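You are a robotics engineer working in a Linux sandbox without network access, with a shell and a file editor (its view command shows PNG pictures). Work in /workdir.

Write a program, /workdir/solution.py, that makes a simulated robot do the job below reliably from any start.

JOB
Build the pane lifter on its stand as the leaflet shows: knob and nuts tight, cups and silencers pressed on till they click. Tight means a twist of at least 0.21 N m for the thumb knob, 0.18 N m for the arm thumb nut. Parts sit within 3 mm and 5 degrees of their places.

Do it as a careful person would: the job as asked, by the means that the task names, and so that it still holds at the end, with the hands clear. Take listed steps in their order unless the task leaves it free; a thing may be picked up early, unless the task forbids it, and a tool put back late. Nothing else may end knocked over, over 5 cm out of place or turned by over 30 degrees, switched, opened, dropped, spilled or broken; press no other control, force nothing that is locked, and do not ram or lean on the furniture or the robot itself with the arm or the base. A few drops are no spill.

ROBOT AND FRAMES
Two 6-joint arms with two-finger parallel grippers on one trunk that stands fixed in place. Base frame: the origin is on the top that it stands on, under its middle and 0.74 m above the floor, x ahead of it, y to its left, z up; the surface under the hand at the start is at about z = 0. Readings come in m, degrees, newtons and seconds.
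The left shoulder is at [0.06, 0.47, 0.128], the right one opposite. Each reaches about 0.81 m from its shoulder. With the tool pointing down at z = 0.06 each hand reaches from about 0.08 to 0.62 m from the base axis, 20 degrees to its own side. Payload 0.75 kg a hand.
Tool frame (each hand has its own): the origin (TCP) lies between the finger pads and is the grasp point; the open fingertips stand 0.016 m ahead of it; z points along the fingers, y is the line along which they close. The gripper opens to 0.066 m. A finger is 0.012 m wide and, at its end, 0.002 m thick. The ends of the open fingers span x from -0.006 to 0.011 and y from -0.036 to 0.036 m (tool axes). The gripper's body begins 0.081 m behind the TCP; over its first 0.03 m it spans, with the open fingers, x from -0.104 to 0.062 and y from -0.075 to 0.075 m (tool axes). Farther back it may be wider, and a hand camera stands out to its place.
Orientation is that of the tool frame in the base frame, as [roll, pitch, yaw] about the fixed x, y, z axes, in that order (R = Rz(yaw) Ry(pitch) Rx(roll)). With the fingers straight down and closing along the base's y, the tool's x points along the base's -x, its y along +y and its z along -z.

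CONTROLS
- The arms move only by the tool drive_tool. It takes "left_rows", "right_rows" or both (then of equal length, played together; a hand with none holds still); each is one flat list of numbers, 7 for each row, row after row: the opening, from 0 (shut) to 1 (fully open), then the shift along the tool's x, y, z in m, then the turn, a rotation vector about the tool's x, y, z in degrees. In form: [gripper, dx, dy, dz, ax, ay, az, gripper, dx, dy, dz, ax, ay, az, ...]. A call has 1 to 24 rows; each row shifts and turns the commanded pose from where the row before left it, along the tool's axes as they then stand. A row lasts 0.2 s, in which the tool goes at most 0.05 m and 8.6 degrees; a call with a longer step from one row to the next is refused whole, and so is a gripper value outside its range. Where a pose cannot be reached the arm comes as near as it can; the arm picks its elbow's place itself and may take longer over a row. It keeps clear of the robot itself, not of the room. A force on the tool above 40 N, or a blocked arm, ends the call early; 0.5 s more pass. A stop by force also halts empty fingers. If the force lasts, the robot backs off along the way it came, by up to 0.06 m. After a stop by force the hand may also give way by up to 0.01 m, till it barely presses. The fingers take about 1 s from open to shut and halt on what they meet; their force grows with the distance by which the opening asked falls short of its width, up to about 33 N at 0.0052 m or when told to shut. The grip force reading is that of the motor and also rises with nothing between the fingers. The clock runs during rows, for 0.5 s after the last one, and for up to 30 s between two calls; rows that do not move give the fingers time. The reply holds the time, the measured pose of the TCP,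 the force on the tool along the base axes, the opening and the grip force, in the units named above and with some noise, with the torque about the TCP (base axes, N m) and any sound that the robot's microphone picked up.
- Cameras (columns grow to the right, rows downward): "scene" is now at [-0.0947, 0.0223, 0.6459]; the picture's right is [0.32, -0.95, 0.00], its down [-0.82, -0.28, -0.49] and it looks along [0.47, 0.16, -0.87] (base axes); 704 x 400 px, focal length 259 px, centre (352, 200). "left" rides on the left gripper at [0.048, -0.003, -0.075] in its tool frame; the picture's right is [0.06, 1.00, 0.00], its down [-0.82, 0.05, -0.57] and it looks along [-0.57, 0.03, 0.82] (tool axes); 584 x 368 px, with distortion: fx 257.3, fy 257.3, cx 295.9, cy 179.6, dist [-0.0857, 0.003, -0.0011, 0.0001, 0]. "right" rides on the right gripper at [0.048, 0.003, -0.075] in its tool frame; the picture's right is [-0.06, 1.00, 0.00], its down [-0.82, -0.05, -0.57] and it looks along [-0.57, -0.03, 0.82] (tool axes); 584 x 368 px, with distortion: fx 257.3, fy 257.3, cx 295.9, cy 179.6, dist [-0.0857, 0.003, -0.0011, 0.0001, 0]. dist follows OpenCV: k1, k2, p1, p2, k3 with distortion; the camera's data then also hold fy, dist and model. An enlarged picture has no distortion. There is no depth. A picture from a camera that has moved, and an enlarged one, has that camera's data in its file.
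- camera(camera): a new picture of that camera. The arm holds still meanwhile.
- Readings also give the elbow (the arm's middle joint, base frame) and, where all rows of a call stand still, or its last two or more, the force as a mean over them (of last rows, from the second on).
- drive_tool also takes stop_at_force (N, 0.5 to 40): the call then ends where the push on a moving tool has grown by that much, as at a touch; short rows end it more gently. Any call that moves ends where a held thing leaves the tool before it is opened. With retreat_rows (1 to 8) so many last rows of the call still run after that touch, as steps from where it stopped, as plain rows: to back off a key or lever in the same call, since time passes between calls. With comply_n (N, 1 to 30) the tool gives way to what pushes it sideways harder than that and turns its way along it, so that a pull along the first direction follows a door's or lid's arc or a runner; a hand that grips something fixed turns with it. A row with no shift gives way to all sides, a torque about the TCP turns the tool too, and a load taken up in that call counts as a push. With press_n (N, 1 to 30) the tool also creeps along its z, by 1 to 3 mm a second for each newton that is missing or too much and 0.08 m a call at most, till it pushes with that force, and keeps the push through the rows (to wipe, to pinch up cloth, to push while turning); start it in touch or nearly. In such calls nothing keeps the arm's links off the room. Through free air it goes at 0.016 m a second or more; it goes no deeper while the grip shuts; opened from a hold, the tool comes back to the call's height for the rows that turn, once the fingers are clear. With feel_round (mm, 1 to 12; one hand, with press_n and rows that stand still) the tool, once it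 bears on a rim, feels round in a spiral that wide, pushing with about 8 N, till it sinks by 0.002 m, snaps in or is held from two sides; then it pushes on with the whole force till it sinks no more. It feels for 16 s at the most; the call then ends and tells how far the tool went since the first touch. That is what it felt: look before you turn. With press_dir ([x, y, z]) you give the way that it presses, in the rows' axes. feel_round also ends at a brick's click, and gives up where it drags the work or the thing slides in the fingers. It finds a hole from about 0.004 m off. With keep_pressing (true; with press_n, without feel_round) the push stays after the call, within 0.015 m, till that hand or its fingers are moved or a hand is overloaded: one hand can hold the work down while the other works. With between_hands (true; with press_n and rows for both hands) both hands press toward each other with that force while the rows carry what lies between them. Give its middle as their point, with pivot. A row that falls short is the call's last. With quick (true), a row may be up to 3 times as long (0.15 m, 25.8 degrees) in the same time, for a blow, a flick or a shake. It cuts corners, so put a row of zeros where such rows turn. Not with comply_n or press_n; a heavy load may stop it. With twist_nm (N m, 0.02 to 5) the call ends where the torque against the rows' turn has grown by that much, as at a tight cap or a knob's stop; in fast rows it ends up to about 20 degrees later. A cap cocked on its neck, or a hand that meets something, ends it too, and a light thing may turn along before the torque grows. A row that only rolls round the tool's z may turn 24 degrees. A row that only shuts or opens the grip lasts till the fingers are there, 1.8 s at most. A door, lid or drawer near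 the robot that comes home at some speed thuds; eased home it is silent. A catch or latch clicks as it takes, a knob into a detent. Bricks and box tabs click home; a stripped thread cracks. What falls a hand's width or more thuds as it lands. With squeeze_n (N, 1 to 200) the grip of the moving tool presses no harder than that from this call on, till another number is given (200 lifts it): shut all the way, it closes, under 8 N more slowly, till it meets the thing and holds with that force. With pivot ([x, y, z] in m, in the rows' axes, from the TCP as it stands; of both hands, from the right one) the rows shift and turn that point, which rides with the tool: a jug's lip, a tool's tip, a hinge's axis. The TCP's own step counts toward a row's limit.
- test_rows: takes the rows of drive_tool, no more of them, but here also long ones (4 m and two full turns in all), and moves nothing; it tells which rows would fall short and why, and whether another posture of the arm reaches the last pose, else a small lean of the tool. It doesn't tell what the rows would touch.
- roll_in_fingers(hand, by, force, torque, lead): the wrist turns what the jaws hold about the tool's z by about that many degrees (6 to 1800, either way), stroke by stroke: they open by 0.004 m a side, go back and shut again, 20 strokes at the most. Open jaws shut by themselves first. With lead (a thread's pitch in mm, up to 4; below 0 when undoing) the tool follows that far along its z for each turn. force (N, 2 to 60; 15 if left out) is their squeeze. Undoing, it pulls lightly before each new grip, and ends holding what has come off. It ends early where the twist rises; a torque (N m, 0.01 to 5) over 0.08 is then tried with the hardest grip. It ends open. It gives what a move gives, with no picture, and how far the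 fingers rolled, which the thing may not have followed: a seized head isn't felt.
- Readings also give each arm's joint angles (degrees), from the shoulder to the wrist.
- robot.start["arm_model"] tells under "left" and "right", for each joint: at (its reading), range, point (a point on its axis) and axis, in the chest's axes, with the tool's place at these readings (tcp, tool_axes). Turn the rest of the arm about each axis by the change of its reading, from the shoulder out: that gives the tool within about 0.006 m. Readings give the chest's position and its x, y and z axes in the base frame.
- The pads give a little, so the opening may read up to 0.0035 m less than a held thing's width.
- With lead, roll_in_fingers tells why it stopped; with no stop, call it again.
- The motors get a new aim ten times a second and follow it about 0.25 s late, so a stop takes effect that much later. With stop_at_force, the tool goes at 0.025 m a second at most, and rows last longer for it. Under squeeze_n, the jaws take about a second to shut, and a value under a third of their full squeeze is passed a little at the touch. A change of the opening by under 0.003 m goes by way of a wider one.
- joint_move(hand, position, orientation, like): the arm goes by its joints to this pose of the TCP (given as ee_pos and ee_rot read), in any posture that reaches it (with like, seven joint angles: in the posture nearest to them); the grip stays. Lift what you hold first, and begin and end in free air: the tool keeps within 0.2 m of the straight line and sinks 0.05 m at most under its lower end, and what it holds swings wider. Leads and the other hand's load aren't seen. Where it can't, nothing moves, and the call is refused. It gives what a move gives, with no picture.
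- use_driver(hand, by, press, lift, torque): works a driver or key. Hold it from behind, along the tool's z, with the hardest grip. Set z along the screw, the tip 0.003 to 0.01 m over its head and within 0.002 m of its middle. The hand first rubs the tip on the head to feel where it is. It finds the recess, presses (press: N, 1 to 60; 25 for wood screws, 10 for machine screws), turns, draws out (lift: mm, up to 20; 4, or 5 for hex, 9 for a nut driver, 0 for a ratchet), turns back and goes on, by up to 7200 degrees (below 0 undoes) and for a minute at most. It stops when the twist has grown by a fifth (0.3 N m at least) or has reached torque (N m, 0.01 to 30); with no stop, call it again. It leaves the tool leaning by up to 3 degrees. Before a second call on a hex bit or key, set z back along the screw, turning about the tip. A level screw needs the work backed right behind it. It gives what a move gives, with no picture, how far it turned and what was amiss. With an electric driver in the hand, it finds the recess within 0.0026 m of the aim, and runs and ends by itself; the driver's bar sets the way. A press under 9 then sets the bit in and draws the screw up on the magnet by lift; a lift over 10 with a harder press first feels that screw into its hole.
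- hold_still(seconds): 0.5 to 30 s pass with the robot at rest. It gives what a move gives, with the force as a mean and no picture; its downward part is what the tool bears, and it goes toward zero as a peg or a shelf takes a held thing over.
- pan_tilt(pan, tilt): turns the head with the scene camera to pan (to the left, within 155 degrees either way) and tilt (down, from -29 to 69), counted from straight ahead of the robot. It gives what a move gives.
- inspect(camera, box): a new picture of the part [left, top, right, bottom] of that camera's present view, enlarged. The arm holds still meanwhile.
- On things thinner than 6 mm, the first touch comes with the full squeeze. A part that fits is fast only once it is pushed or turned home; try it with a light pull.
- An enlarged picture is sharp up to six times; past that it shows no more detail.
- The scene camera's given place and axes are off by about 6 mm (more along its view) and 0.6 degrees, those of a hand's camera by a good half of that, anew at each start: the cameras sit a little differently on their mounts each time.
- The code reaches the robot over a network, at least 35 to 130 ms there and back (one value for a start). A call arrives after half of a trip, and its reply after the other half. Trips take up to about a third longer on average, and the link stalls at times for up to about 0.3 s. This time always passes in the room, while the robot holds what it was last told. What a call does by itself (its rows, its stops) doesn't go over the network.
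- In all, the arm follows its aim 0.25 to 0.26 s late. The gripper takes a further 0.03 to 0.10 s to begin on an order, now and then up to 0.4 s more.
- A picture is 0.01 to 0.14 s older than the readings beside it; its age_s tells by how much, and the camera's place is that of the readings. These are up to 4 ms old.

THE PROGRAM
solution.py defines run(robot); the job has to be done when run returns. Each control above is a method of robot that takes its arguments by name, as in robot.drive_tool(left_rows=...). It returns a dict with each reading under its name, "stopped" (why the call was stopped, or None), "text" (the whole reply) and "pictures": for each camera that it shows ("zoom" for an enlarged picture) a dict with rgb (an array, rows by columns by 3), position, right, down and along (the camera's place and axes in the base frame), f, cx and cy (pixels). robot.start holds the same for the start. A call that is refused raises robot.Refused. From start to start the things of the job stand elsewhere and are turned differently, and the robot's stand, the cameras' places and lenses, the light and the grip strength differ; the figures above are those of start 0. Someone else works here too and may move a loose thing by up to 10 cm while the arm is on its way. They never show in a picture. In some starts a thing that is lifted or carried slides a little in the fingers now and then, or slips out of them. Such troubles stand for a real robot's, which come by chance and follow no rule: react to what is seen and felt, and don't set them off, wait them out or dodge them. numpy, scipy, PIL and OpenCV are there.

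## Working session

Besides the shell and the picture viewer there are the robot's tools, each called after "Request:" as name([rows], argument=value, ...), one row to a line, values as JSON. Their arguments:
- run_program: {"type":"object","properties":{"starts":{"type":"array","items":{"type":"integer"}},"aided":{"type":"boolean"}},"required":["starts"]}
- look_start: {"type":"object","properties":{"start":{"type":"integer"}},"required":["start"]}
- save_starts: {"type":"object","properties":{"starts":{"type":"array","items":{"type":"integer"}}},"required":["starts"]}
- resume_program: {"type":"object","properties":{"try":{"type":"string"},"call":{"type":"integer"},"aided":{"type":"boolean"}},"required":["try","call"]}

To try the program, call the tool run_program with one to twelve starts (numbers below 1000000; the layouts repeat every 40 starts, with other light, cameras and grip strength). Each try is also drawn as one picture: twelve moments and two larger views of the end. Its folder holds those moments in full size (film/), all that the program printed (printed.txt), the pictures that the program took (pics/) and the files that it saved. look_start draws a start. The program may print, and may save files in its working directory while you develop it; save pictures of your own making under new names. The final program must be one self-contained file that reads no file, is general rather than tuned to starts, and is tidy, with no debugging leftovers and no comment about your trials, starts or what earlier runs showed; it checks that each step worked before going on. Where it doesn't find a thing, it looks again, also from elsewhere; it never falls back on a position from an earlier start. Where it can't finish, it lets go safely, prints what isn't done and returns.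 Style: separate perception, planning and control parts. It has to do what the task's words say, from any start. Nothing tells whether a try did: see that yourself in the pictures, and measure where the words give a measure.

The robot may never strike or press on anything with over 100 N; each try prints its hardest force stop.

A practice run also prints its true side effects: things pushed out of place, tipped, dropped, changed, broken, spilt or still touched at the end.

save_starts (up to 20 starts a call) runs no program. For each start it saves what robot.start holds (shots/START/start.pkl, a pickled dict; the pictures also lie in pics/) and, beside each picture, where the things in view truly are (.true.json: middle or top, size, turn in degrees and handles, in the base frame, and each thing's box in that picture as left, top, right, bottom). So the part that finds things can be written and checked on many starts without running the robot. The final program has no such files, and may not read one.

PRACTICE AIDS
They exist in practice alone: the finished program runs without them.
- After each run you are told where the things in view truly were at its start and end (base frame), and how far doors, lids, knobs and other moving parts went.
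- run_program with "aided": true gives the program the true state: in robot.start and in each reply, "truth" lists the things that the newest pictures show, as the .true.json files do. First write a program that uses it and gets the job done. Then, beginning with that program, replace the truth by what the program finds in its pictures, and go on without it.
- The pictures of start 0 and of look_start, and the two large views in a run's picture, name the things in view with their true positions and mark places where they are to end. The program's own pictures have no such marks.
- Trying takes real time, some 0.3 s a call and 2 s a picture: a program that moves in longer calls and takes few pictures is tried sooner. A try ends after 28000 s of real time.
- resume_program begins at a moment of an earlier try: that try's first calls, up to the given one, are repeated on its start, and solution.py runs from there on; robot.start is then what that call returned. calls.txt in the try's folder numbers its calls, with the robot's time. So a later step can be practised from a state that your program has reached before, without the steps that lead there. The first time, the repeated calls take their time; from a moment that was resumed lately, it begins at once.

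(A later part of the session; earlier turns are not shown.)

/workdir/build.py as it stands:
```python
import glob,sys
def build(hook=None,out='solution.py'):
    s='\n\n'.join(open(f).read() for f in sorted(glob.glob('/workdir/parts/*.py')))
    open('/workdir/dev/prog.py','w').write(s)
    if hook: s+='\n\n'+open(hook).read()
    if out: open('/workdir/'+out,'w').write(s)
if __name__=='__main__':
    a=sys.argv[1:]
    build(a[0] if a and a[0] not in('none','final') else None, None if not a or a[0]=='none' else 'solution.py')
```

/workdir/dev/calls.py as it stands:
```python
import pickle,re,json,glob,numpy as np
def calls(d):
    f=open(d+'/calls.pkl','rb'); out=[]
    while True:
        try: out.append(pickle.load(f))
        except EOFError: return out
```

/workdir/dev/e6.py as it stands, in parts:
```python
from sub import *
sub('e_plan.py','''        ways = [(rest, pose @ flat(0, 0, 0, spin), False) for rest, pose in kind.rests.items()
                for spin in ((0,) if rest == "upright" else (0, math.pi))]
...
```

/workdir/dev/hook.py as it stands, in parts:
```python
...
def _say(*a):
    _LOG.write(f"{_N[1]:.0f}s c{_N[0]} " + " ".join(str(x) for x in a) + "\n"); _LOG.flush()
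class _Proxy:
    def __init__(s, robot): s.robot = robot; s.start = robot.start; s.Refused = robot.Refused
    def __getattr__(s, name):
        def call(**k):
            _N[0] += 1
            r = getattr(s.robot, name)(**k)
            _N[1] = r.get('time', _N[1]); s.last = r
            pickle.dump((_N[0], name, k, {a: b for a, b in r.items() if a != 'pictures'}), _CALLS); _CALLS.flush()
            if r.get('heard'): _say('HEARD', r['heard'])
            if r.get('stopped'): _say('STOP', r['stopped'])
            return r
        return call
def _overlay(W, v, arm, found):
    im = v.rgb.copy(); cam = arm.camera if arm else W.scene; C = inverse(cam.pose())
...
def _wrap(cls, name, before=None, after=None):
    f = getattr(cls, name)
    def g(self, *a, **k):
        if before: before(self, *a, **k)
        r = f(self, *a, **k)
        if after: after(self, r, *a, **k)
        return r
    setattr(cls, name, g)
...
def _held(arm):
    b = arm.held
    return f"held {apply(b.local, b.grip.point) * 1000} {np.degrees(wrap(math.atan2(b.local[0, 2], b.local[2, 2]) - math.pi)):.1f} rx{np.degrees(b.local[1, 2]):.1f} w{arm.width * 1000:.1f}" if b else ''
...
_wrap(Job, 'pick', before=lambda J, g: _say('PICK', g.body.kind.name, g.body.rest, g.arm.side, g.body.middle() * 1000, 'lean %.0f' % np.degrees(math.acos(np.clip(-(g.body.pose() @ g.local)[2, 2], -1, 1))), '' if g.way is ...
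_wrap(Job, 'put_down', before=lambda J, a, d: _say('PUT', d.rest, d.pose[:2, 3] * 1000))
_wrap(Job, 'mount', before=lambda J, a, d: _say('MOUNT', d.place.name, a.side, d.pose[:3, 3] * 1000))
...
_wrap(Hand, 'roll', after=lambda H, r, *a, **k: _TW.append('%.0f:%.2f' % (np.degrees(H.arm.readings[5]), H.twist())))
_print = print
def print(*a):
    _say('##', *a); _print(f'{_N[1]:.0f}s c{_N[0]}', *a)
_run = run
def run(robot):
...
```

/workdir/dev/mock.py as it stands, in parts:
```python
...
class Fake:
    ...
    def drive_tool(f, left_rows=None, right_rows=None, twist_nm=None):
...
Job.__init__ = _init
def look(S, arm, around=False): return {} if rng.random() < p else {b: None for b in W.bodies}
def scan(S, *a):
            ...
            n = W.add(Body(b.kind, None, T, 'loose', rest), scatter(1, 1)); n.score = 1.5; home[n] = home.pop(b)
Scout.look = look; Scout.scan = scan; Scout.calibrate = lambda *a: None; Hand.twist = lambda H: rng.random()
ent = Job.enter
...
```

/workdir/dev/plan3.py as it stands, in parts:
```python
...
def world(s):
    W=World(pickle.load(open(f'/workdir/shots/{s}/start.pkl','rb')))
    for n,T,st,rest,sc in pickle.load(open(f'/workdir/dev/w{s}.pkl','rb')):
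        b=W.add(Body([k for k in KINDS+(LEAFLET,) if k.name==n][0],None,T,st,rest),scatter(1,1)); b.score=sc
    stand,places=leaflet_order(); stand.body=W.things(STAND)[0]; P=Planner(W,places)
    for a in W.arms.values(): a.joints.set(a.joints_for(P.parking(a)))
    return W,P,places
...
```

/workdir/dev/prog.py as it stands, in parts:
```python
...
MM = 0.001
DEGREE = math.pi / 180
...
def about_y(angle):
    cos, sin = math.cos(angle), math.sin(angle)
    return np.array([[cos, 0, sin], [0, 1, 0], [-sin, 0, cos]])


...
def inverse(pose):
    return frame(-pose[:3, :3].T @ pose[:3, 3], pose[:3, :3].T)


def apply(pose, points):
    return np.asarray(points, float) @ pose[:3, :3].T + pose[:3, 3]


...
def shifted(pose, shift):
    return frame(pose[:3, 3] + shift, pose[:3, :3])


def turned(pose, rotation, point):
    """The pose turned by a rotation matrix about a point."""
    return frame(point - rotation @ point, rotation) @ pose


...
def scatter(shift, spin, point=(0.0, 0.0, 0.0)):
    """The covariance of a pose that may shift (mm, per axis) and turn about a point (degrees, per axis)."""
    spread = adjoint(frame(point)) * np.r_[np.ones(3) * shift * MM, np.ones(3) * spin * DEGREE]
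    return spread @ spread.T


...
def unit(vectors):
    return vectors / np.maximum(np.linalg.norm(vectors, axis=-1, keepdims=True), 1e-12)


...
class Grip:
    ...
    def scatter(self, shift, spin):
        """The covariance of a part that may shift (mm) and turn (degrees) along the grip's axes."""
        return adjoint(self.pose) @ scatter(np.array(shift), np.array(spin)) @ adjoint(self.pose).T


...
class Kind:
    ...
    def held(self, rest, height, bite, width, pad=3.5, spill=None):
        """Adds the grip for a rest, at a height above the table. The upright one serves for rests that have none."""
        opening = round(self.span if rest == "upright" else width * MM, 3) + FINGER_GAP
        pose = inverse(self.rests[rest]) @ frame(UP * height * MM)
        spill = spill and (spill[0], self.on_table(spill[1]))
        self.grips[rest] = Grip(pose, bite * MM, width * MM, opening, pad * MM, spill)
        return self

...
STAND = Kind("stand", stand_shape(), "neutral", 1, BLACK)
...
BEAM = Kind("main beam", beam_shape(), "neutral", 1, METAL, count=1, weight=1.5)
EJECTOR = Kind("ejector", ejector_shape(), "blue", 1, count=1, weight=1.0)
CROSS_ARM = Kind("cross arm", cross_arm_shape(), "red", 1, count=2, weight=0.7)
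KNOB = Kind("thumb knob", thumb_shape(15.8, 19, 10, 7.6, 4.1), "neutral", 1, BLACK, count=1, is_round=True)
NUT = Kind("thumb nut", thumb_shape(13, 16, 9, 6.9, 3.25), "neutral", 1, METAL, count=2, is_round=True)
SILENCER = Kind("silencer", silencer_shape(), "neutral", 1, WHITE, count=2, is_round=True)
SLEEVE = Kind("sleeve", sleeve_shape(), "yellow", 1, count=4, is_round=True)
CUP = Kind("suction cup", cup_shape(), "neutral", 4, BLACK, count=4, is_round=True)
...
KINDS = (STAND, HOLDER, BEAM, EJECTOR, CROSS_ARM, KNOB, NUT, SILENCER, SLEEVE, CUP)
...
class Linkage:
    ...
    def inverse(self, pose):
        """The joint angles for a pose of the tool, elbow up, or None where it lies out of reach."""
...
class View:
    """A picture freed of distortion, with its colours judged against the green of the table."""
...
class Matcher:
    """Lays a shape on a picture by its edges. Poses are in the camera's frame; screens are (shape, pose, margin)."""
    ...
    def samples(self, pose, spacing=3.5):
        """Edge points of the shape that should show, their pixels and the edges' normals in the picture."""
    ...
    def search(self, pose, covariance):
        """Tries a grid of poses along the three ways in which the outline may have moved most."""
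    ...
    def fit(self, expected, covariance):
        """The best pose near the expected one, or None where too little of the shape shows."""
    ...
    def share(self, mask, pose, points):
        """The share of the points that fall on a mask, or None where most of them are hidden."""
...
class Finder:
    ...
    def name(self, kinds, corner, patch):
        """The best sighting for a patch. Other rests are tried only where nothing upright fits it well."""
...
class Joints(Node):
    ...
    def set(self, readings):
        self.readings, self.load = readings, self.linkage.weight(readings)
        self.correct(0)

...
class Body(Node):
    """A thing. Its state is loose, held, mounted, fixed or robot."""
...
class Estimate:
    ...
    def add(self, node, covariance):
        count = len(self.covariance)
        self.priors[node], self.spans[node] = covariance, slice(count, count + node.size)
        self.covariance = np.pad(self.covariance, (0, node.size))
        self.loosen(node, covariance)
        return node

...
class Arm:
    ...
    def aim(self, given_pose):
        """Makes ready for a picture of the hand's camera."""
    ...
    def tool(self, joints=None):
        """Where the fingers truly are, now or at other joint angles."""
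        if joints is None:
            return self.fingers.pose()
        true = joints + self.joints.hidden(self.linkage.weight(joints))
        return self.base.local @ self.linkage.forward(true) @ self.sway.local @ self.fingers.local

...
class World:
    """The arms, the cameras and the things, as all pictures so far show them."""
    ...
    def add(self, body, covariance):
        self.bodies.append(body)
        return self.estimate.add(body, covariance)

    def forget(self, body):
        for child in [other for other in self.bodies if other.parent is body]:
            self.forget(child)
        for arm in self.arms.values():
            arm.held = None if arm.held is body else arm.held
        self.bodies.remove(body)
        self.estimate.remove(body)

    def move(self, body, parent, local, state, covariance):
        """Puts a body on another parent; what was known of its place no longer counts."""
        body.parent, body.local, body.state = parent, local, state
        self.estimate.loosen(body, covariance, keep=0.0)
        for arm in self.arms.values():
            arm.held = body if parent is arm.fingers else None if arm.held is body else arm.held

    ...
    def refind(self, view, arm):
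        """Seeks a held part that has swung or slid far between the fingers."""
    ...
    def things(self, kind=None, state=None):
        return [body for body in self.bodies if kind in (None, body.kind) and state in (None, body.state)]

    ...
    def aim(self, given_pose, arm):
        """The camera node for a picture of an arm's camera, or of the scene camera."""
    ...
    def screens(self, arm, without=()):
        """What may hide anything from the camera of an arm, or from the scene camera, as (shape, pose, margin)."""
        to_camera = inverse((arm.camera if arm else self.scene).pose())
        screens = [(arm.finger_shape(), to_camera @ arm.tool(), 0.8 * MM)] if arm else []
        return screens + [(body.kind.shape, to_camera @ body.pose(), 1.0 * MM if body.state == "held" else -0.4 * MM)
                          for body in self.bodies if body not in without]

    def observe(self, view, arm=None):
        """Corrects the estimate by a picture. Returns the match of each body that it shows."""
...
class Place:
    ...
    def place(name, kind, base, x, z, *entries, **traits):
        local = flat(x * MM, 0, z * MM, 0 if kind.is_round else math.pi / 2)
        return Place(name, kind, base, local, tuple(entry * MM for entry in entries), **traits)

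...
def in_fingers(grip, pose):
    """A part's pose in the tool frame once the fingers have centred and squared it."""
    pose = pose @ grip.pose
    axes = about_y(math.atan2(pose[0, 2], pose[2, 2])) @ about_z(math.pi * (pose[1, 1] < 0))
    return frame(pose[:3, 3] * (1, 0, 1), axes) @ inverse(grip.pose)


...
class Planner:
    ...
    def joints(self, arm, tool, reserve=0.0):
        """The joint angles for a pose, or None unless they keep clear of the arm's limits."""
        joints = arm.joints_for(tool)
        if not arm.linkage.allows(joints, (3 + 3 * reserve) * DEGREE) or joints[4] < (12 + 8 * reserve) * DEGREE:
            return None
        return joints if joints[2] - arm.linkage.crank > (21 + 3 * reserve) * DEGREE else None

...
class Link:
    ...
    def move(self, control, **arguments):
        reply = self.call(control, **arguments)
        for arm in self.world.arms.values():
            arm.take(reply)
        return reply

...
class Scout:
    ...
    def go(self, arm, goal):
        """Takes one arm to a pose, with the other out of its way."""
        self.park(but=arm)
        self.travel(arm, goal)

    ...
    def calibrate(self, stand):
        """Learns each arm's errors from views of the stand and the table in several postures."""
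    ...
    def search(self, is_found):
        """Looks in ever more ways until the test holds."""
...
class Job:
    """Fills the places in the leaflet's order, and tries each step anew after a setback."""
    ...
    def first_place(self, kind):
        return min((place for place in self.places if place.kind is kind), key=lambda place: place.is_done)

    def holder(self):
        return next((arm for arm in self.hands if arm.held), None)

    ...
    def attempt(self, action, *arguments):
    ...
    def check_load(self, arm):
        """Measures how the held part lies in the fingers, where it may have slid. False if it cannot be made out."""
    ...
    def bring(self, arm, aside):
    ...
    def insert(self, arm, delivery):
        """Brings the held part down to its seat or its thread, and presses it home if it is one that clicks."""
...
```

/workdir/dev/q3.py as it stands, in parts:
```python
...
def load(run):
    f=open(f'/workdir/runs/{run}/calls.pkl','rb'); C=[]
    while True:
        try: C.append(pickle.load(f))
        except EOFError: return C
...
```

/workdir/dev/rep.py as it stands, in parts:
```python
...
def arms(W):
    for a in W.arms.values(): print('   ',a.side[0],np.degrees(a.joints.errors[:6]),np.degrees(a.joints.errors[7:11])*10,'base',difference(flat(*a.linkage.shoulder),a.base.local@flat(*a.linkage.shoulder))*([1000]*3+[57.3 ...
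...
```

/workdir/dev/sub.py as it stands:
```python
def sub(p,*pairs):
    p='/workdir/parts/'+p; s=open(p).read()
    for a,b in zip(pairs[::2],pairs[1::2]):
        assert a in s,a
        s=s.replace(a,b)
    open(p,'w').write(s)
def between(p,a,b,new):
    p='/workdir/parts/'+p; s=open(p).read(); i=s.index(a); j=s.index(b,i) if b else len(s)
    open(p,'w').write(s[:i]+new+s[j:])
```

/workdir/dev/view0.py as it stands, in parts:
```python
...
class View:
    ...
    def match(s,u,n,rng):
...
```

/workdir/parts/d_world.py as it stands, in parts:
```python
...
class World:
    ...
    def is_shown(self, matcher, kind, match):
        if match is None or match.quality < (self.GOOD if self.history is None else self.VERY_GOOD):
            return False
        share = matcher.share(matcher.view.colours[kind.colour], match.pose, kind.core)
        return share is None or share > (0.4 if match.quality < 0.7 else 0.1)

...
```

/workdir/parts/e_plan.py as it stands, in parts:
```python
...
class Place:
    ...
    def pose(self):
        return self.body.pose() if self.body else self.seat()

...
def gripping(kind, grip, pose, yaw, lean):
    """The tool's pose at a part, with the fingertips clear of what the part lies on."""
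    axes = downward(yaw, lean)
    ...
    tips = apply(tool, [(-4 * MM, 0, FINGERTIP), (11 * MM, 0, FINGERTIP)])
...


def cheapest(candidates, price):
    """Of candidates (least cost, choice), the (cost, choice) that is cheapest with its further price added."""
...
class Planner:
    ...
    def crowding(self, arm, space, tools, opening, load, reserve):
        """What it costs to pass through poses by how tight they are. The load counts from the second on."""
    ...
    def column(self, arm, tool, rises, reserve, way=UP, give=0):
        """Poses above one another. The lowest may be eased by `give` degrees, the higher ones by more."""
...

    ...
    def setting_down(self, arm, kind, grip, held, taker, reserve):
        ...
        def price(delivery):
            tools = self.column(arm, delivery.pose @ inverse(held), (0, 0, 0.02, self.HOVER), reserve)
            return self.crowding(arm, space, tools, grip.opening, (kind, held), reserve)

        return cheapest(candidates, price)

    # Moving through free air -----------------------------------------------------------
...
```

```bash
cd /workdir/dev; cat > e7.py <<'E'
from sub import *
sub('e_plan.py','''            return self.crowding(arm, space, tools, grip.opening, (kind, held), reserve)

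        return cheapest(candidates, price)
''','''            cost = self.crowding(arm, space, tools, grip.opening, (kind, held), reserve)
            if cost < math.inf and kind.is_round and delivery.rest in ("lying", "edge"):
                cost += min(1.5, *(self.righting(one, kind, delivery.pose, space) + (one is not taker) for one in {arm, taker or arm}))
            return cost

        return cheapest(candidates, price)

    def righting(self, arm, kind, pose, space):
        """What it costs to take a round part that lies so from its top end, as the hand must to stand it up."""
        yaw, grip = math.atan2(pose[1, 2], pose[0, 2]), kind.grip()
        tools = [gripping(kind, grip, pose, yaw + spin, lean * DEGREE) for spin, lean in ((0, -45), (math.pi, 45))]
        return min(self.crowding(arm, space, self.column(arm, tool, (0, 0.07), 1.5), grip.opening, None, 1) for tool in tools)
''')
E
python3 e7.py; cd ..; python3 build.py none; cd dev; export OMP_NUM_THREADS=1; (timeout 280 python3 plan4.py 125 20 kno,nut,sil,sle,cup > a.txt 2>&1 &); timeout 280 python3 plan4.py 103 22 kno,nut,sil,sle,cup > b.txt 2>&1; sleep 15; cat b.txt a.txt
```

```text
103 s11 right thumb nut inverted [41.  5.] gap30: l45>45[ 15 -15]ed r45>45[ 14 -20]up r0>0MOUNT  t28
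104 s14 far right cup lying [ 34. -19.] gap30: r45>26MOUNT  t11
105 s5 far right sleeve lying [32. -4.] gap20: r0>0[13  7]ly l45>45MOUNT  t74
106 s10 near right cup inverted [ 32. -16.] gap30: r45>25[ 12 -20]ly* r45>26MOUNT  t21
107 s2 near right sleeve upright [28. -3.] gap25: l0>0MOUNT  t4
108 s0 far right cup lying [ 63. -13.] gap30: NOGRASP t1
109 s11 near left sleeve lying [ 30. -23.] gap30: r45>45MOUNT  t36
110 s11 far right cup inverted [ 29. -21.] gap30: r45>25[ 12 -20]ly* r45>26MOUNT  t13
111 s9 left thumb nut edge [ 23. -24.] gap30: r45>45[12 -4]up l0>0MOUNT  t11
112 s3 thumb knob inverted [ 41. -13.] gap30: r45>45[ 9 11]ed l45>45[22 24]up l0>0MOUNT  t9
113 s5 thumb knob inverted [35. -6.] gap30: l45>45[ 7 18]ed l45>45[ 8 18]up l0>0MOUNT  t8
114 s3 far left cup lying [24. -0.] gap30: l30>41[22 24]up l0>0MOUNT  t15
115 s12 near right sleeve lying [27. -4.] gap19: r0>0[ 21 -24]ly r45>45MOUNT  t15
125 s9 far right cup lying [31. -8.] gap30: r45>26MOUNT  t12
126 s6 thumb knob lying [21.  8.] gap30: l15>37[32 36]up l0>0MOUNT  t8
127 s10 thumb knob edge [ 52. -33.] gap6: r45/>45[12  6]up l0>0MOUNT  t7
128 s14 far left cup lying [29. 23.] gap4: l45/>45[30 36]ly l45>26MOUNT  t7
129 s11 left silencer inverted [34. -1.] gap4: l45>45[20 24]ly l45>45[22 24]up l0>0MOUNT  t18
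130 s14 right silencer upright [47. -9.] gap6: r30>30MOUNT  t4
131 s9 near right sleeve lying [27. -0.] gap30: r45>45MOUNT  t15
132 s17 left thumb nut edge [ 36. -10.] gap30: r0>30[12  7]ly l30>30[32 36]up l0>0MOUNT  t52
133 s10 near right cup inverted [ 58. -36.] gap30: r45>25[ 12 -20]ly* r45>26MOUNT  t12
134 s15 near right cup inverted [ 9. -9.] gap30: r45>25[ 20 -24]ly* r45>26MOUNT  t25
135 s9 near left sleeve lying [17. 10.] gap17: l15>15[13 19]ly l45>45MOUNT  t16
136 s19 left thumb nut lying [ 44. -12.] gap13: NOGRASP t17
137 s9 far right cup inverted [ 50. -15.] gap30: r45>25[13 -6]ly* l45>26MOUNT  t19
138 s12 near left sleeve lying [28. 12.] gap20: l15>15[21 24]ly l45>45MOUNT  t11
139 s8 right silencer lying [ 18. -21.] gap30: r45>45[12 -4]up l0>0MOUNT  t22
140 s12 far left cup lying [ 40. -18.] gap30: r0>0[12 -4]ly l45>26MOUNT  t24
141 s7 near left cup upright [ 25. -19.] gap30: r30>30MOUNT  t2
142 s0 thumb knob lying [ 24. -29.] gap30: r30>22[12  8]up l0>0MOUNT  t6
```

```bash
cd /workdir/dev; cat > e8.py <<'E'
from sub import *
sub('e_plan.py','''            if cost < math.inf and kind.is_round and delivery.rest in ("lying", "edge"):
                cost += min(1.5, *(self.righting(one, kind, delivery.pose, space) + (one is not taker) for one in {arm, taker or arm}))
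''','''            if cost < math.inf and not reserve and kind.is_round and delivery.rest in ("lying", "edge"):
                cost += min(1.5, self.righting(taker or arm, kind, delivery.pose, space),
                            self.righting(arm, kind, delivery.pose, space) + 0.7)
''')
E
python3 e8.py; cd ..; python3 build.py none; cd dev; export OMP_NUM_THREADS=1; (timeout 280 python3 plan4.py 128 12 kno,nut,sil,sle,cup > a.txt 2>&1 &); timeout 280 python3 plan4.py 115 9 kno,nut,sil,sle,cup > b.txt 2>&1; sleep 25; cat b.txt a.txt
python3 - <<'E'
import pickle,sys
sys.path.insert(0,'/workdir/dev')
from calls import calls
C=calls('/workdir/runs/037_start49')
for c in C[47:52]: print(c[0],c[1],{k:(v if k!='text' else v[:0]) for k,v in c[3].items() if 'left' in k or k in('stopped','heard','time')})
E
grep -n "truth" /workdir/dev/hook_steps.py | head -5
```

```text
115 s12 near right sleeve lying [27. -4.] gap19: r0>0[ 21 -24]ly r45>45MOUNT  t6
116 s4 left thumb nut edge [ 13. -26.] gap30: r15>15[12 11]ly l30>30[22 24]up l0>0MOUNT  t17
117 s2 far right cup lying [29. -1.] gap13: l45/>45[16 19]ly l45>26MOUNT  t10
118 s7 near right cup lying [26. -6.] gap27: r45>26MOUNT  t6
119 s8 near right cup lying [  4. -30.] gap30: r0>0[13 -2]ly l45>26MOUNT  t15
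120 s6 far right cup lying [ 33. -17.] gap30: r0>0[12 -5]ly l45>26MOUNT  t9
121 s5 far right sleeve lying [ 30. -20.] gap23: r0>0[13  7]ly l45>45MOUNT  t9
122 s17 near left cup inverted [ 41. -23.] gap11: r45>25[13  6]ly* l45>26MOUNT  t7
123 s0 near right sleeve lying [43. -3.] gap30: r15>15[17  3]ly l45>45MOUNT  t8
128 s14 far left cup lying [29. 23.] gap4: l45/>45[30 36]ly l45>26MOUNT  t7
129 s11 left silencer inverted [34. -1.] gap4: l45>45[20 24]ly l45>45[22 24]up l0>0MOUNT  t18
130 s14 right silencer upright [47. -9.] gap6: r30>30MOUNT  t5
131 s9 near right sleeve lying [27. -0.] gap30: r45>45MOUNT  t4
132 s17 left thumb nut edge [ 36. -10.] gap30: r0>30[12  7]ly l30>30[32 36]up l0>0MOUNT  t9
133 s10 near right cup inverted [ 58. -36.] gap30: r45>25[ 12 -20]ly* r45>26MOUNT  t11
134 s15 near right cup inverted [ 9. -9.] gap30: r45>25[ 20 -24]ly* r45>26MOUNT  t13
135 s9 near left sleeve lying [17. 10.] gap17: l15>15[13 19]ly l45>45MOUNT  t5
136 s19 left thumb nut lying [ 44. -12.] gap13: NOGRASP t1
137 s9 far right cup inverted [ 50. -15.] gap30: r45>25[13 -6]ly* l45>26MOUNT  t10
138 s12 near left sleeve lying [28. 12.] gap20: l15>15[21 24]ly l45>45MOUNT  t6
139 s8 right silencer lying [ 18. -21.] gap30: r45>45[12 -4]up l0>0MOUNT  t7
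47 drive_tool {'stopped': None, 'time': 94.7, 'left_ee_pos': [0.417, 0.2781, 0.0665], 'left_ee_rot': [176.8, 3.1, -3.5], 'left_ft_force': [0.2, -0.1, -8.6], 'left_ft_torque': [-0.05, -0.19, 0.0], 'left_gripper_width': 0.0235, 'left_grasp_force': 22.7, 'left_joint angles': [26.2, 16.4, 0.0, 100.0, 4.6, 65.3, -159.2], 'left_elbow': [0.1864, 0.4065, 0.4003], "left joints allow a turn about the tool's z of": [10.0, -330.0]}
48 drive_tool {'stopped': 'stopped in row 9 (left hand): the held thing left the tool; the commanded pose is now the measured one', 'time': 97.3, 'left_ee_pos': [0.3699, 0.2445, 0.0863], 'left_ee_rot': [179.4, 4.3, 28.7], 'left_ft_force': [-7.3, 4.6, -1.3], 'left_ft_torque': [-0.22, -0.1, 0.07], 'left_gripper_width': 0.0, 'left_grasp_force': 18.0, 'left_joint angles': [33.9, 11.0, 0.0, 103.8, 4.4, 66.7, -119.2], 'left_elbow': [0.1575, 0.404, 0.4104], "left joints allow a turn about the tool's z of": [50.0, -290.0], 'stopped in row 9 (left hand)': 'the held thing left the tool; the commanded pose is now the measured one'}
49 joint_move {'stopped': None, 'time': 98.2, 'left_ee_pos': [0.3703, 0.2452, 0.0861], 'left_ee_rot': [179.5, 4.3, 28.7], 'left_ft_force': [-3.4, 1.4, -2.6], 'left_ft_torque': [-0.2, -0.16, 0.01], 'left_gripper_width': 0.0, 'left_grasp_force': 17.6, 'left_joint angles': [33.8, 11.1, 0.0, 103.7, 4.4, 66.9, -119.3], 'left_elbow': [0.1575, 0.404, 0.4104]}
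50 drive_tool {'stopped': None, 'time': 99.2, 'left_ee_pos': [0.3713, 0.2445, 0.086], 'left_ee_rot': [179.3, 4.2, 28.8], 'left_ft_force': [3.5, -1.4, -2.3], 'left_mean force': [2.99, -1.76, -1.25], 'left_ft_torque': [-0.19, -0.14, 0.03], 'left_gripper_width': 0.0119, 'left_grasp_force': 0.1, 'left_joint angles': [33.9, 11.1, 0.0, 103.7, 4.4, 66.5, -119.2], 'left_elbow': [0.1575, 0.404, 0.4104], "left joints allow a turn about the tool's z of": [50.0, -290.0]}
51 drive_tool {'stopped': None, 'time': 100.5, 'left_ee_pos': [0.3704, 0.2445, 0.1305], 'left_ee_rot': [179.1, 4.3, 28.2], 'left_ft_force': [1.1, 0.4, -6.1], 'left_ft_torque': [-0.18, -0.15, 0.03], 'left_gripper_width': 0.0119, 'left_grasp_force': 0.0, 'left_joint angles': [33.8, 8.0, 0.0, 98.9, 4.3, 74.4, -119.3], 'left_elbow': [0.1452, 0.4116, 0.4161], "left joints allow a turn about the tool's z of": [50.0, -290.0]}
```

```bash
cd /workdir/dev; python3 - <<'E'
s=open('hook.py').read()
s=s.replace('''            _N[0] += 1
            r = getattr(s.robot, name)(**k)
''','''            _N[0] += 1
            if _DROP[0] is not None and name == 'drive_tool' and _DROP[0].held and len(k.get(_DROP[0].side + '_rows', ())) > 35: return _inject(s, k)
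            r = getattr(s.robot, name)(**k)
            for t in r.get('truth') or []:
                old = _TRUE.get(t['name']); c = np.array(t.get('centre', (0, 0, 0)))
                if old is None or np.linalg.norm(old[0] - c) > 0.004 or abs(old[1] - t.get('tilt', 0)) > 5:
                    _TRUE[t['name']] = (c, t.get('tilt', 0))
                    if old is not None and not any(a.held for a in _JOB[0].hands): _say(' TRUE', t['name'], c * 1000, 'tilt', t.get('tilt'), 'yaw', t.get('yaw'))
''')
s=s.replace('class _Proxy:','''_DROP = [None]; _TRUE = {}; _START = int(os.getcwd().split('start')[-1]); _RNG = np.random.default_rng(_START)
def _inject(s, k):
    a = _DROP[0]; _DROP[0] = None; key = a.side + '_rows'; rows = np.reshape(k[key], (-1, 7)); n = int(_RNG.integers(0, min(10, len(rows) - 3)))
    rows = rows[:n + 3].copy(); w = unit(_RNG.normal(size=3) * (1, 1, 0.2)) * 8.3
    rows[n:, 4:] = w; rows[n + 1:, 0] = min(1, (a.width + 0.02) / 0.066)
    back = np.zeros((3, 7)); back[:, 4:] = -w; back[:, 0] = rows[-1, 0]
    _say('INJECT', a.held.kind.name, 'row', n)
    s.robot.drive_tool(**{key: np.r_[rows, back].ravel().tolist()})
    r = dict(s.robot.drive_tool(**{key: [0.] * 7})); _N[0] += 1; r['stopped'] = 'the held thing left the tool'; s.last = r
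    return r
class _Dumper(pickle.Pickler):
    def persistent_id(s, o):
        if isinstance(o, Kind): return ('kind', o.name)
        if isinstance(o, type) and globals().get(o.__name__) is o: return ('class', o.__name__)
def _dump():
    J = _JOB[0]; os.makedirs('st', exist_ok=True)
    with open(f'st/{_N[0]:04d}.pkl', 'wb') as f: _Dumper(f).dump(J.planner)
class _Proxy:''')
s=s.replace("_print = print\ndef print(*a):\n","""_wrap(Job, '__init__', after=lambda J, r, robot: _JOB.__setitem__(0, J))
_wrap(World, 'refind', after=lambda W, r, v, a: _say(' refind', _held(a)))
_print = print
def print(*a):
    _dump()
""")
s=s.replace("_say('PUT', d.rest, d.pose[:2, 3] * 1000)","_say('PUT', d.rest, 'spill' * d.spills, d.pose[:2, 3] * 1000, 'lean %.0f' % np.degrees(math.acos(np.clip(-(d.pose @ inverse(a.held.local))[2, 2], -1, 1))))")
s=s.replace("_say('##', *a); _print(f'{_N[1]:.0f}s c{_N[0]}', *a)","_say('##', *a)\n    if _START < 80 or 'Setback' not in str(a[0]): _print(f'{_N[1]:.0f}s c{_N[0]}', *(str(x)[:110] if 'Traceback' not in str(x) else x for x in a))")
s+='''
def _tidy(J):
    W = J.world
    for i in range(12):
        arm = J.holder()
        if arm: J.attempt(J.bring, arm, J.deliveries >= 2); continue
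        lost = [k for k in KINDS if len(W.things(k)) < min(k.count, _HAVE[k])]
        if lost:
            _dump(); _say('SEARCH', [k.name for k in lost])
            if not J.scout.search(lambda: all(len(W.things(k)) >= min(k.count, _HAVE[k]) for k in KINDS)):
                for k in KINDS: _HAVE[k] = len(W.things(k))
                return 'LOST'
        odd = [b for b in W.things(state='loose') if b.rest != 'upright' and b not in _GIVEN]
        if not odd: return 'ok %d' % i
        if i == 11: _GIVEN.extend(odd)
        J.attempt(J.fetch, J.first_place(odd[0].kind), odd[:1])
    return 'STUCK'
_HAVE = {}; _GIVEN = []
def _drop_test(J):
    J.scout.search(lambda: J.world.things(STAND)); J.stand.body = J.world.things(STAND)[0]
    J.scout.calibrate(J.stand.body); J.scout.search(J.world.is_complete); W = J.world
    for k in KINDS: _HAVE[k] = len(W.things(k))
    def mount(arm, d):
        body = arm.held; _say('WOULD MOUNT', d.place.name)
        J.scout.go(arm, J.aim(arm, d, d.place.entries[0] + 30 * MM)); _say(' load', J.check_load(arm)); J.bring(arm, True)
    J.mount = mount; out = []
    kinds = [BEAM, EJECTOR, CROSS_ARM, CROSS_ARM, KNOB, NUT, SILENCER, SLEEVE, CUP, CUP, NUT]
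    for i in _RNG.permutation(len(kinds)):
        kind = kinds[i]; bodies = [b for b in W.things(kind, 'loose') if b not in _GIVEN]
        if not bodies or _N[0] > 900: continue
        J.attempt(J.fetch, J.first_place(kind), [bodies[_RNG.integers(len(bodies))]])
        if not J.holder(): continue
        c0 = _N[0]; _DROP[0] = J.holder(); J.attempt(J.bring, J.holder(), False); _DROP[0] = None
        out.append('%s c%d %s' % (kind.name.split()[-1], c0, _tidy(J))); _say('RESULT', out[-1])
    _print('; '.join(out))
if 80 <= _START < 120: Job.work = _drop_test; Job.finish = lambda J: J.attempt(J.scout.park)
if 120 <= _START < 200:
    _wrap(Job, 'bring', before=lambda J, a, aside: _DROP.__setitem__(0, a if J.deliveries == 0 and _RNG.random() < 0.25 else None))
'''
open('hook.py','w').write(s)
E
cd ..; python3 build.py dev/hook.py; cd dev; OMP_NUM_THREADS=1 timeout 500 python3 mock.py 3 0.05 1 2>&1 | tail -20 | cut -c1-220
```

```text
Traceback (most recent call last):
  File "/workdir/dev/mock.py", line 74, in <module>
    t = time.time(); run(F); print(time.time() - t, F.t)
                     ~~~^^^
  File "<string>", line 2419, in run
  File "<string>", line 2052, in work
  File "<string>", line 2080, in clear_site
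  File "<string>", line 2102, in attempt
  File "<string>", line 2248, in bring
  File "<string>", line 2253, in put_down
  File "<string>", line 2184, in check_load
  File "<string>", line 1807, in picture
  File "<string>", line 1792, in call
AttributeError: 'Fake' object has no attribute 'camera'
```

```bash
cd /workdir; python3 build.py none; cd dev; sed -i 's/{b: None for b in W.bodies}/{b: Match(None, None) for b in W.bodies}/; s/^Scout.look = look;/Link.picture = lambda *a: None; World.refind = lambda *a: None; Scout.look = look;/' mock.py;  OMP_NUM_THREADS=1 timeout 500 python3 mock.py 3 0.05 1 2>&1 | tail -20 | cut -c1-220
cat > rf.py <<'E'
"""offline test of refind on the swung beam"""
exec(open('/workdir/dev/plan3.py').read().split("if __name__")[0])
import json
def pic(f):
    c=json.load(open(f+'.json')); c={k:(np.array(v) if isinstance(v,list) else v) for k,v in c.items()}; c['rgb']=cv2.imread(f+'.png')[...,::-1].copy(); return View(c)
import glob
W=World(pickle.load(open('/workdir/shots/1/start.pkl','rb'))); W.history=None; a=W.arms['left']; a.width=0.032
fs=sorted(glob.glob('/workdir/runs/037_start41/pics/*left.png'))
for f in fs[10:20]:
    for b in W.things(BEAM): W.forget(b)
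    b=W.add(Body(BEAM,None,np.eye(4),'loose'),scatter(1,1)); g=BEAM.grip()
    W.move(b,a.fingers,in_fingers(g,inverse(gripping(BEAM,g,np.eye(4),0,0))),'held',g.scatter((1,1,1),(1,1,1)))
    v=pic(f[:-4]); a.joints.set(a.linkage.inverse(v.given_pose@inverse(a.mount))); t=time.time(); W.refind(v,a); t=time.time()-t; m=W.observe(v,a).get(b)
    print(f[-14:],'%.1f'%t,np.degrees(math.atan2(b.local[0,2],-b.local[2,2])),m and m.quality)
E
OMP_NUM_THREADS=1 python3 rf.py
```

```text
done main beam; done ejector; done thumb knob; done left cross arm; Setback: the left arm was stopped: force
done right cross arm; done left thumb nut; done right thumb nut; done left silencer; done right silencer; done far left sleeve; done near left sleeve; done far right sleeve; done near right sleeve; done far left cup; don
47.452017068862915 648
s/104_left.png 2.6 -7.016709298534876e-15 None
s/106_left.png 1.7 -7.016709298534876e-15 None
s/107_left.png 2.4 -7.016709298534876e-15 None
s/110_left.png 1.8 -7.016709298534876e-15 None
s/114_left.png 1.8 21.89597021769655 0.8789808917197452
s/115_left.png 2.1 21.84016414983413 0.8819875776397516
s/127_left.png 1.8 -7.016709298534876e-15 None
s/129_left.png 2.0 -7.016709298534876e-15 None
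s/134_left.png 2.5 -6.429600298703718 0.6827309236947792
s/142_left.png 1.6 -0.745259350033253 0.8365019011406845
```

```bash
cd /workdir/dev; cat >> rf.py <<'E'
ims=[]
for f in fs[10:14]:
    for b in W.things(BEAM): W.forget(b)
    b=W.add(Body(BEAM,None,np.eye(4),'loose'),scatter(1,1)); g=BEAM.grip(); L=in_fingers(g,inverse(gripping(BEAM,g,np.eye(4),0,0)))
    v=pic(f[:-4]); a.joints.set(a.linkage.inverse(v.given_pose@inverse(a.mount))); C=inverse(a.camera.pose())@a.tool(); M=Matcher(v,BEAM.shape,W.screens(a,[b]))
    ms=[M.fit(C@turned(L,about_y(s*DEGREE),apply(L,g.point)),g.scatter((4,.3,3),(.8,4,.4))) for s in (0,-12,12,-24,24,-36,36)]
    print([m and round(m.quality,2) for m in ms]); m=max(ms,key=lambda m:m.quality if m else 0); im=v.rgb.copy(); print(M.share(v.colours['neutral'],m.pose,BEAM.core))
    for x in M.samples(m.pose,4)[1]: im[int(x[1]+.5),int(x[0]+.5)]=(255,0,255)
    ims.append(im[...,::-1])
cv2.imwrite('/tmp/m.png',np.vstack([np.hstack(ims[:2]),np.hstack(ims[2:])]))
E
sed -i 's/^for f in fs\[10:20\]/for f in fs[14:15]/' rf.py; OMP_NUM_THREADS=1 python3 rf.py
```

```text
s/114_left.png 2.5 21.89597021769655 0.8789808917197452
[np.float64(0.26), np.float64(0.19), np.float64(0.2), np.float64(0.35), np.float64(0.18), np.float64(0.47), np.float64(0.15)]
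0.9
[np.float64(0.24), np.float64(0.31), np.float64(0.2), np.float64(0.34), np.float64(0.18), np.float64(0.43), np.float64(0.17)]
0.9
[np.float64(0.18), np.float64(0.3), np.float64(0.19), np.float64(0.32), np.float64(0.18), np.float64(0.42), np.float64(0.17)]
0.9
[np.float64(0.21), np.float64(0.27), np.float64(0.22), np.float64(0.36), np.float64(0.17), np.float64(0.44), np.float64(0.16)]
0.9
```

View /tmp/m.png

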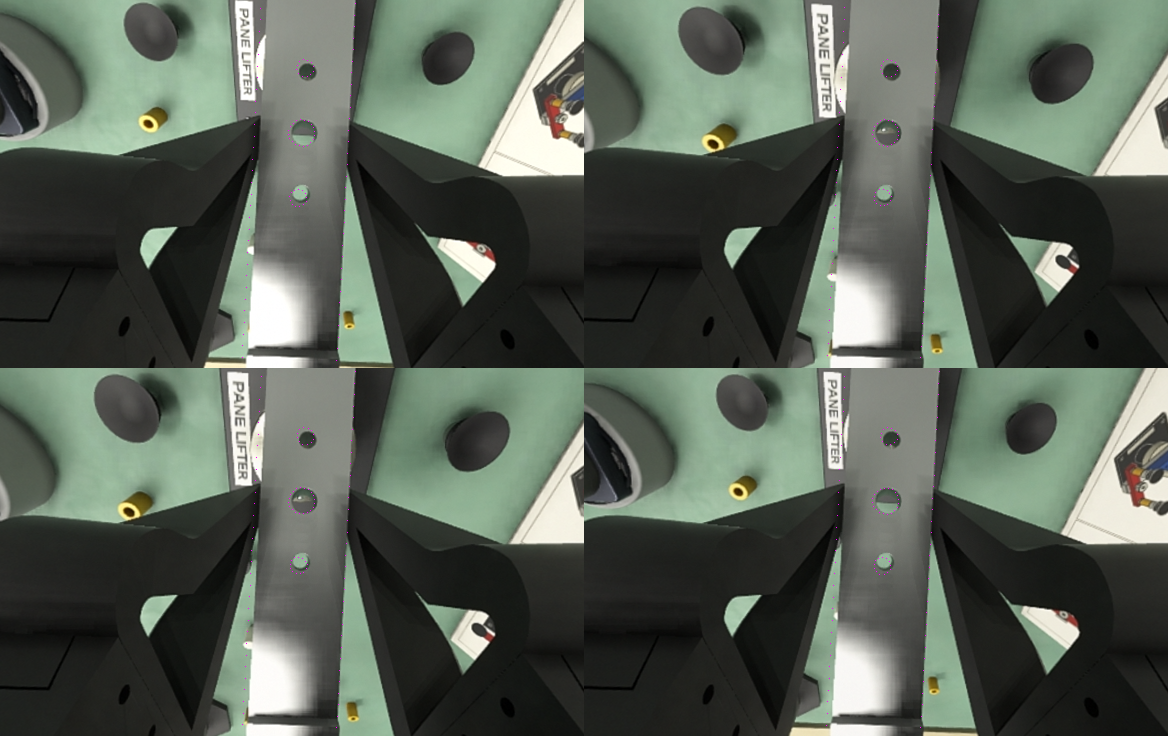

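```bash
cd /workdir/dev; cat > e9.py <<'E'
from sub import *
between('d_world.py','''        starts = [turned(shifted(body.local''','''        if self.is_shown(matcher, body.kind, best):''','''        poses = [to_camera @ turned(shifted(body.local, body.local[:3, 0] * slide), about_y(swing * DEGREE), point)
                 for slide in slides for swing in range(-36, 37, 9)]
        for kept in (5, 2, 1):
            matches = sorted(filter(None, (matcher.fit(pose, covariance) for pose in poses)), key=lambda one: -one.quality)
            poses, best = [match.pose for match in matches[:kept]], next(iter(matches), None)
''')
E
python3 e9.py; cd ..; python3 build.py none; cd dev; sed -i 's/^for f in fs\[14:15\]/for f in fs[10:20]/; /^ims=\[\]/,$d' rf.py; OMP_NUM_THREADS=1 python3 rf.py
```

```text
s/104_left.png 2.7 31.819764020502404 0.6222222222222222
s/106_left.png 2.7 35.28994630979352 0.9402985074626866
s/107_left.png 2.6 35.302242595009794 0.9402985074626866
s/110_left.png 2.7 35.43999258770068 0.9104477611940298
s/114_left.png 2.5 21.873534390439218 0.8827160493827161
s/115_left.png 2.6 21.823488012813026 0.8765432098765432
s/127_left.png 3.8 -7.016709298534876e-15 None
s/129_left.png 3.0 -7.016709298534876e-15 None
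s/134_left.png 2.5 -0.5705788426893267 0.8795180722891566
s/142_left.png 2.7 -0.6938758369743478 0.8446969696969697
```

```bash
cd /workdir; python3 build.py dev/hook.py; python3 -c "import ast;ast.parse(open('solution.py').read())"
```

```text
(no output)
```

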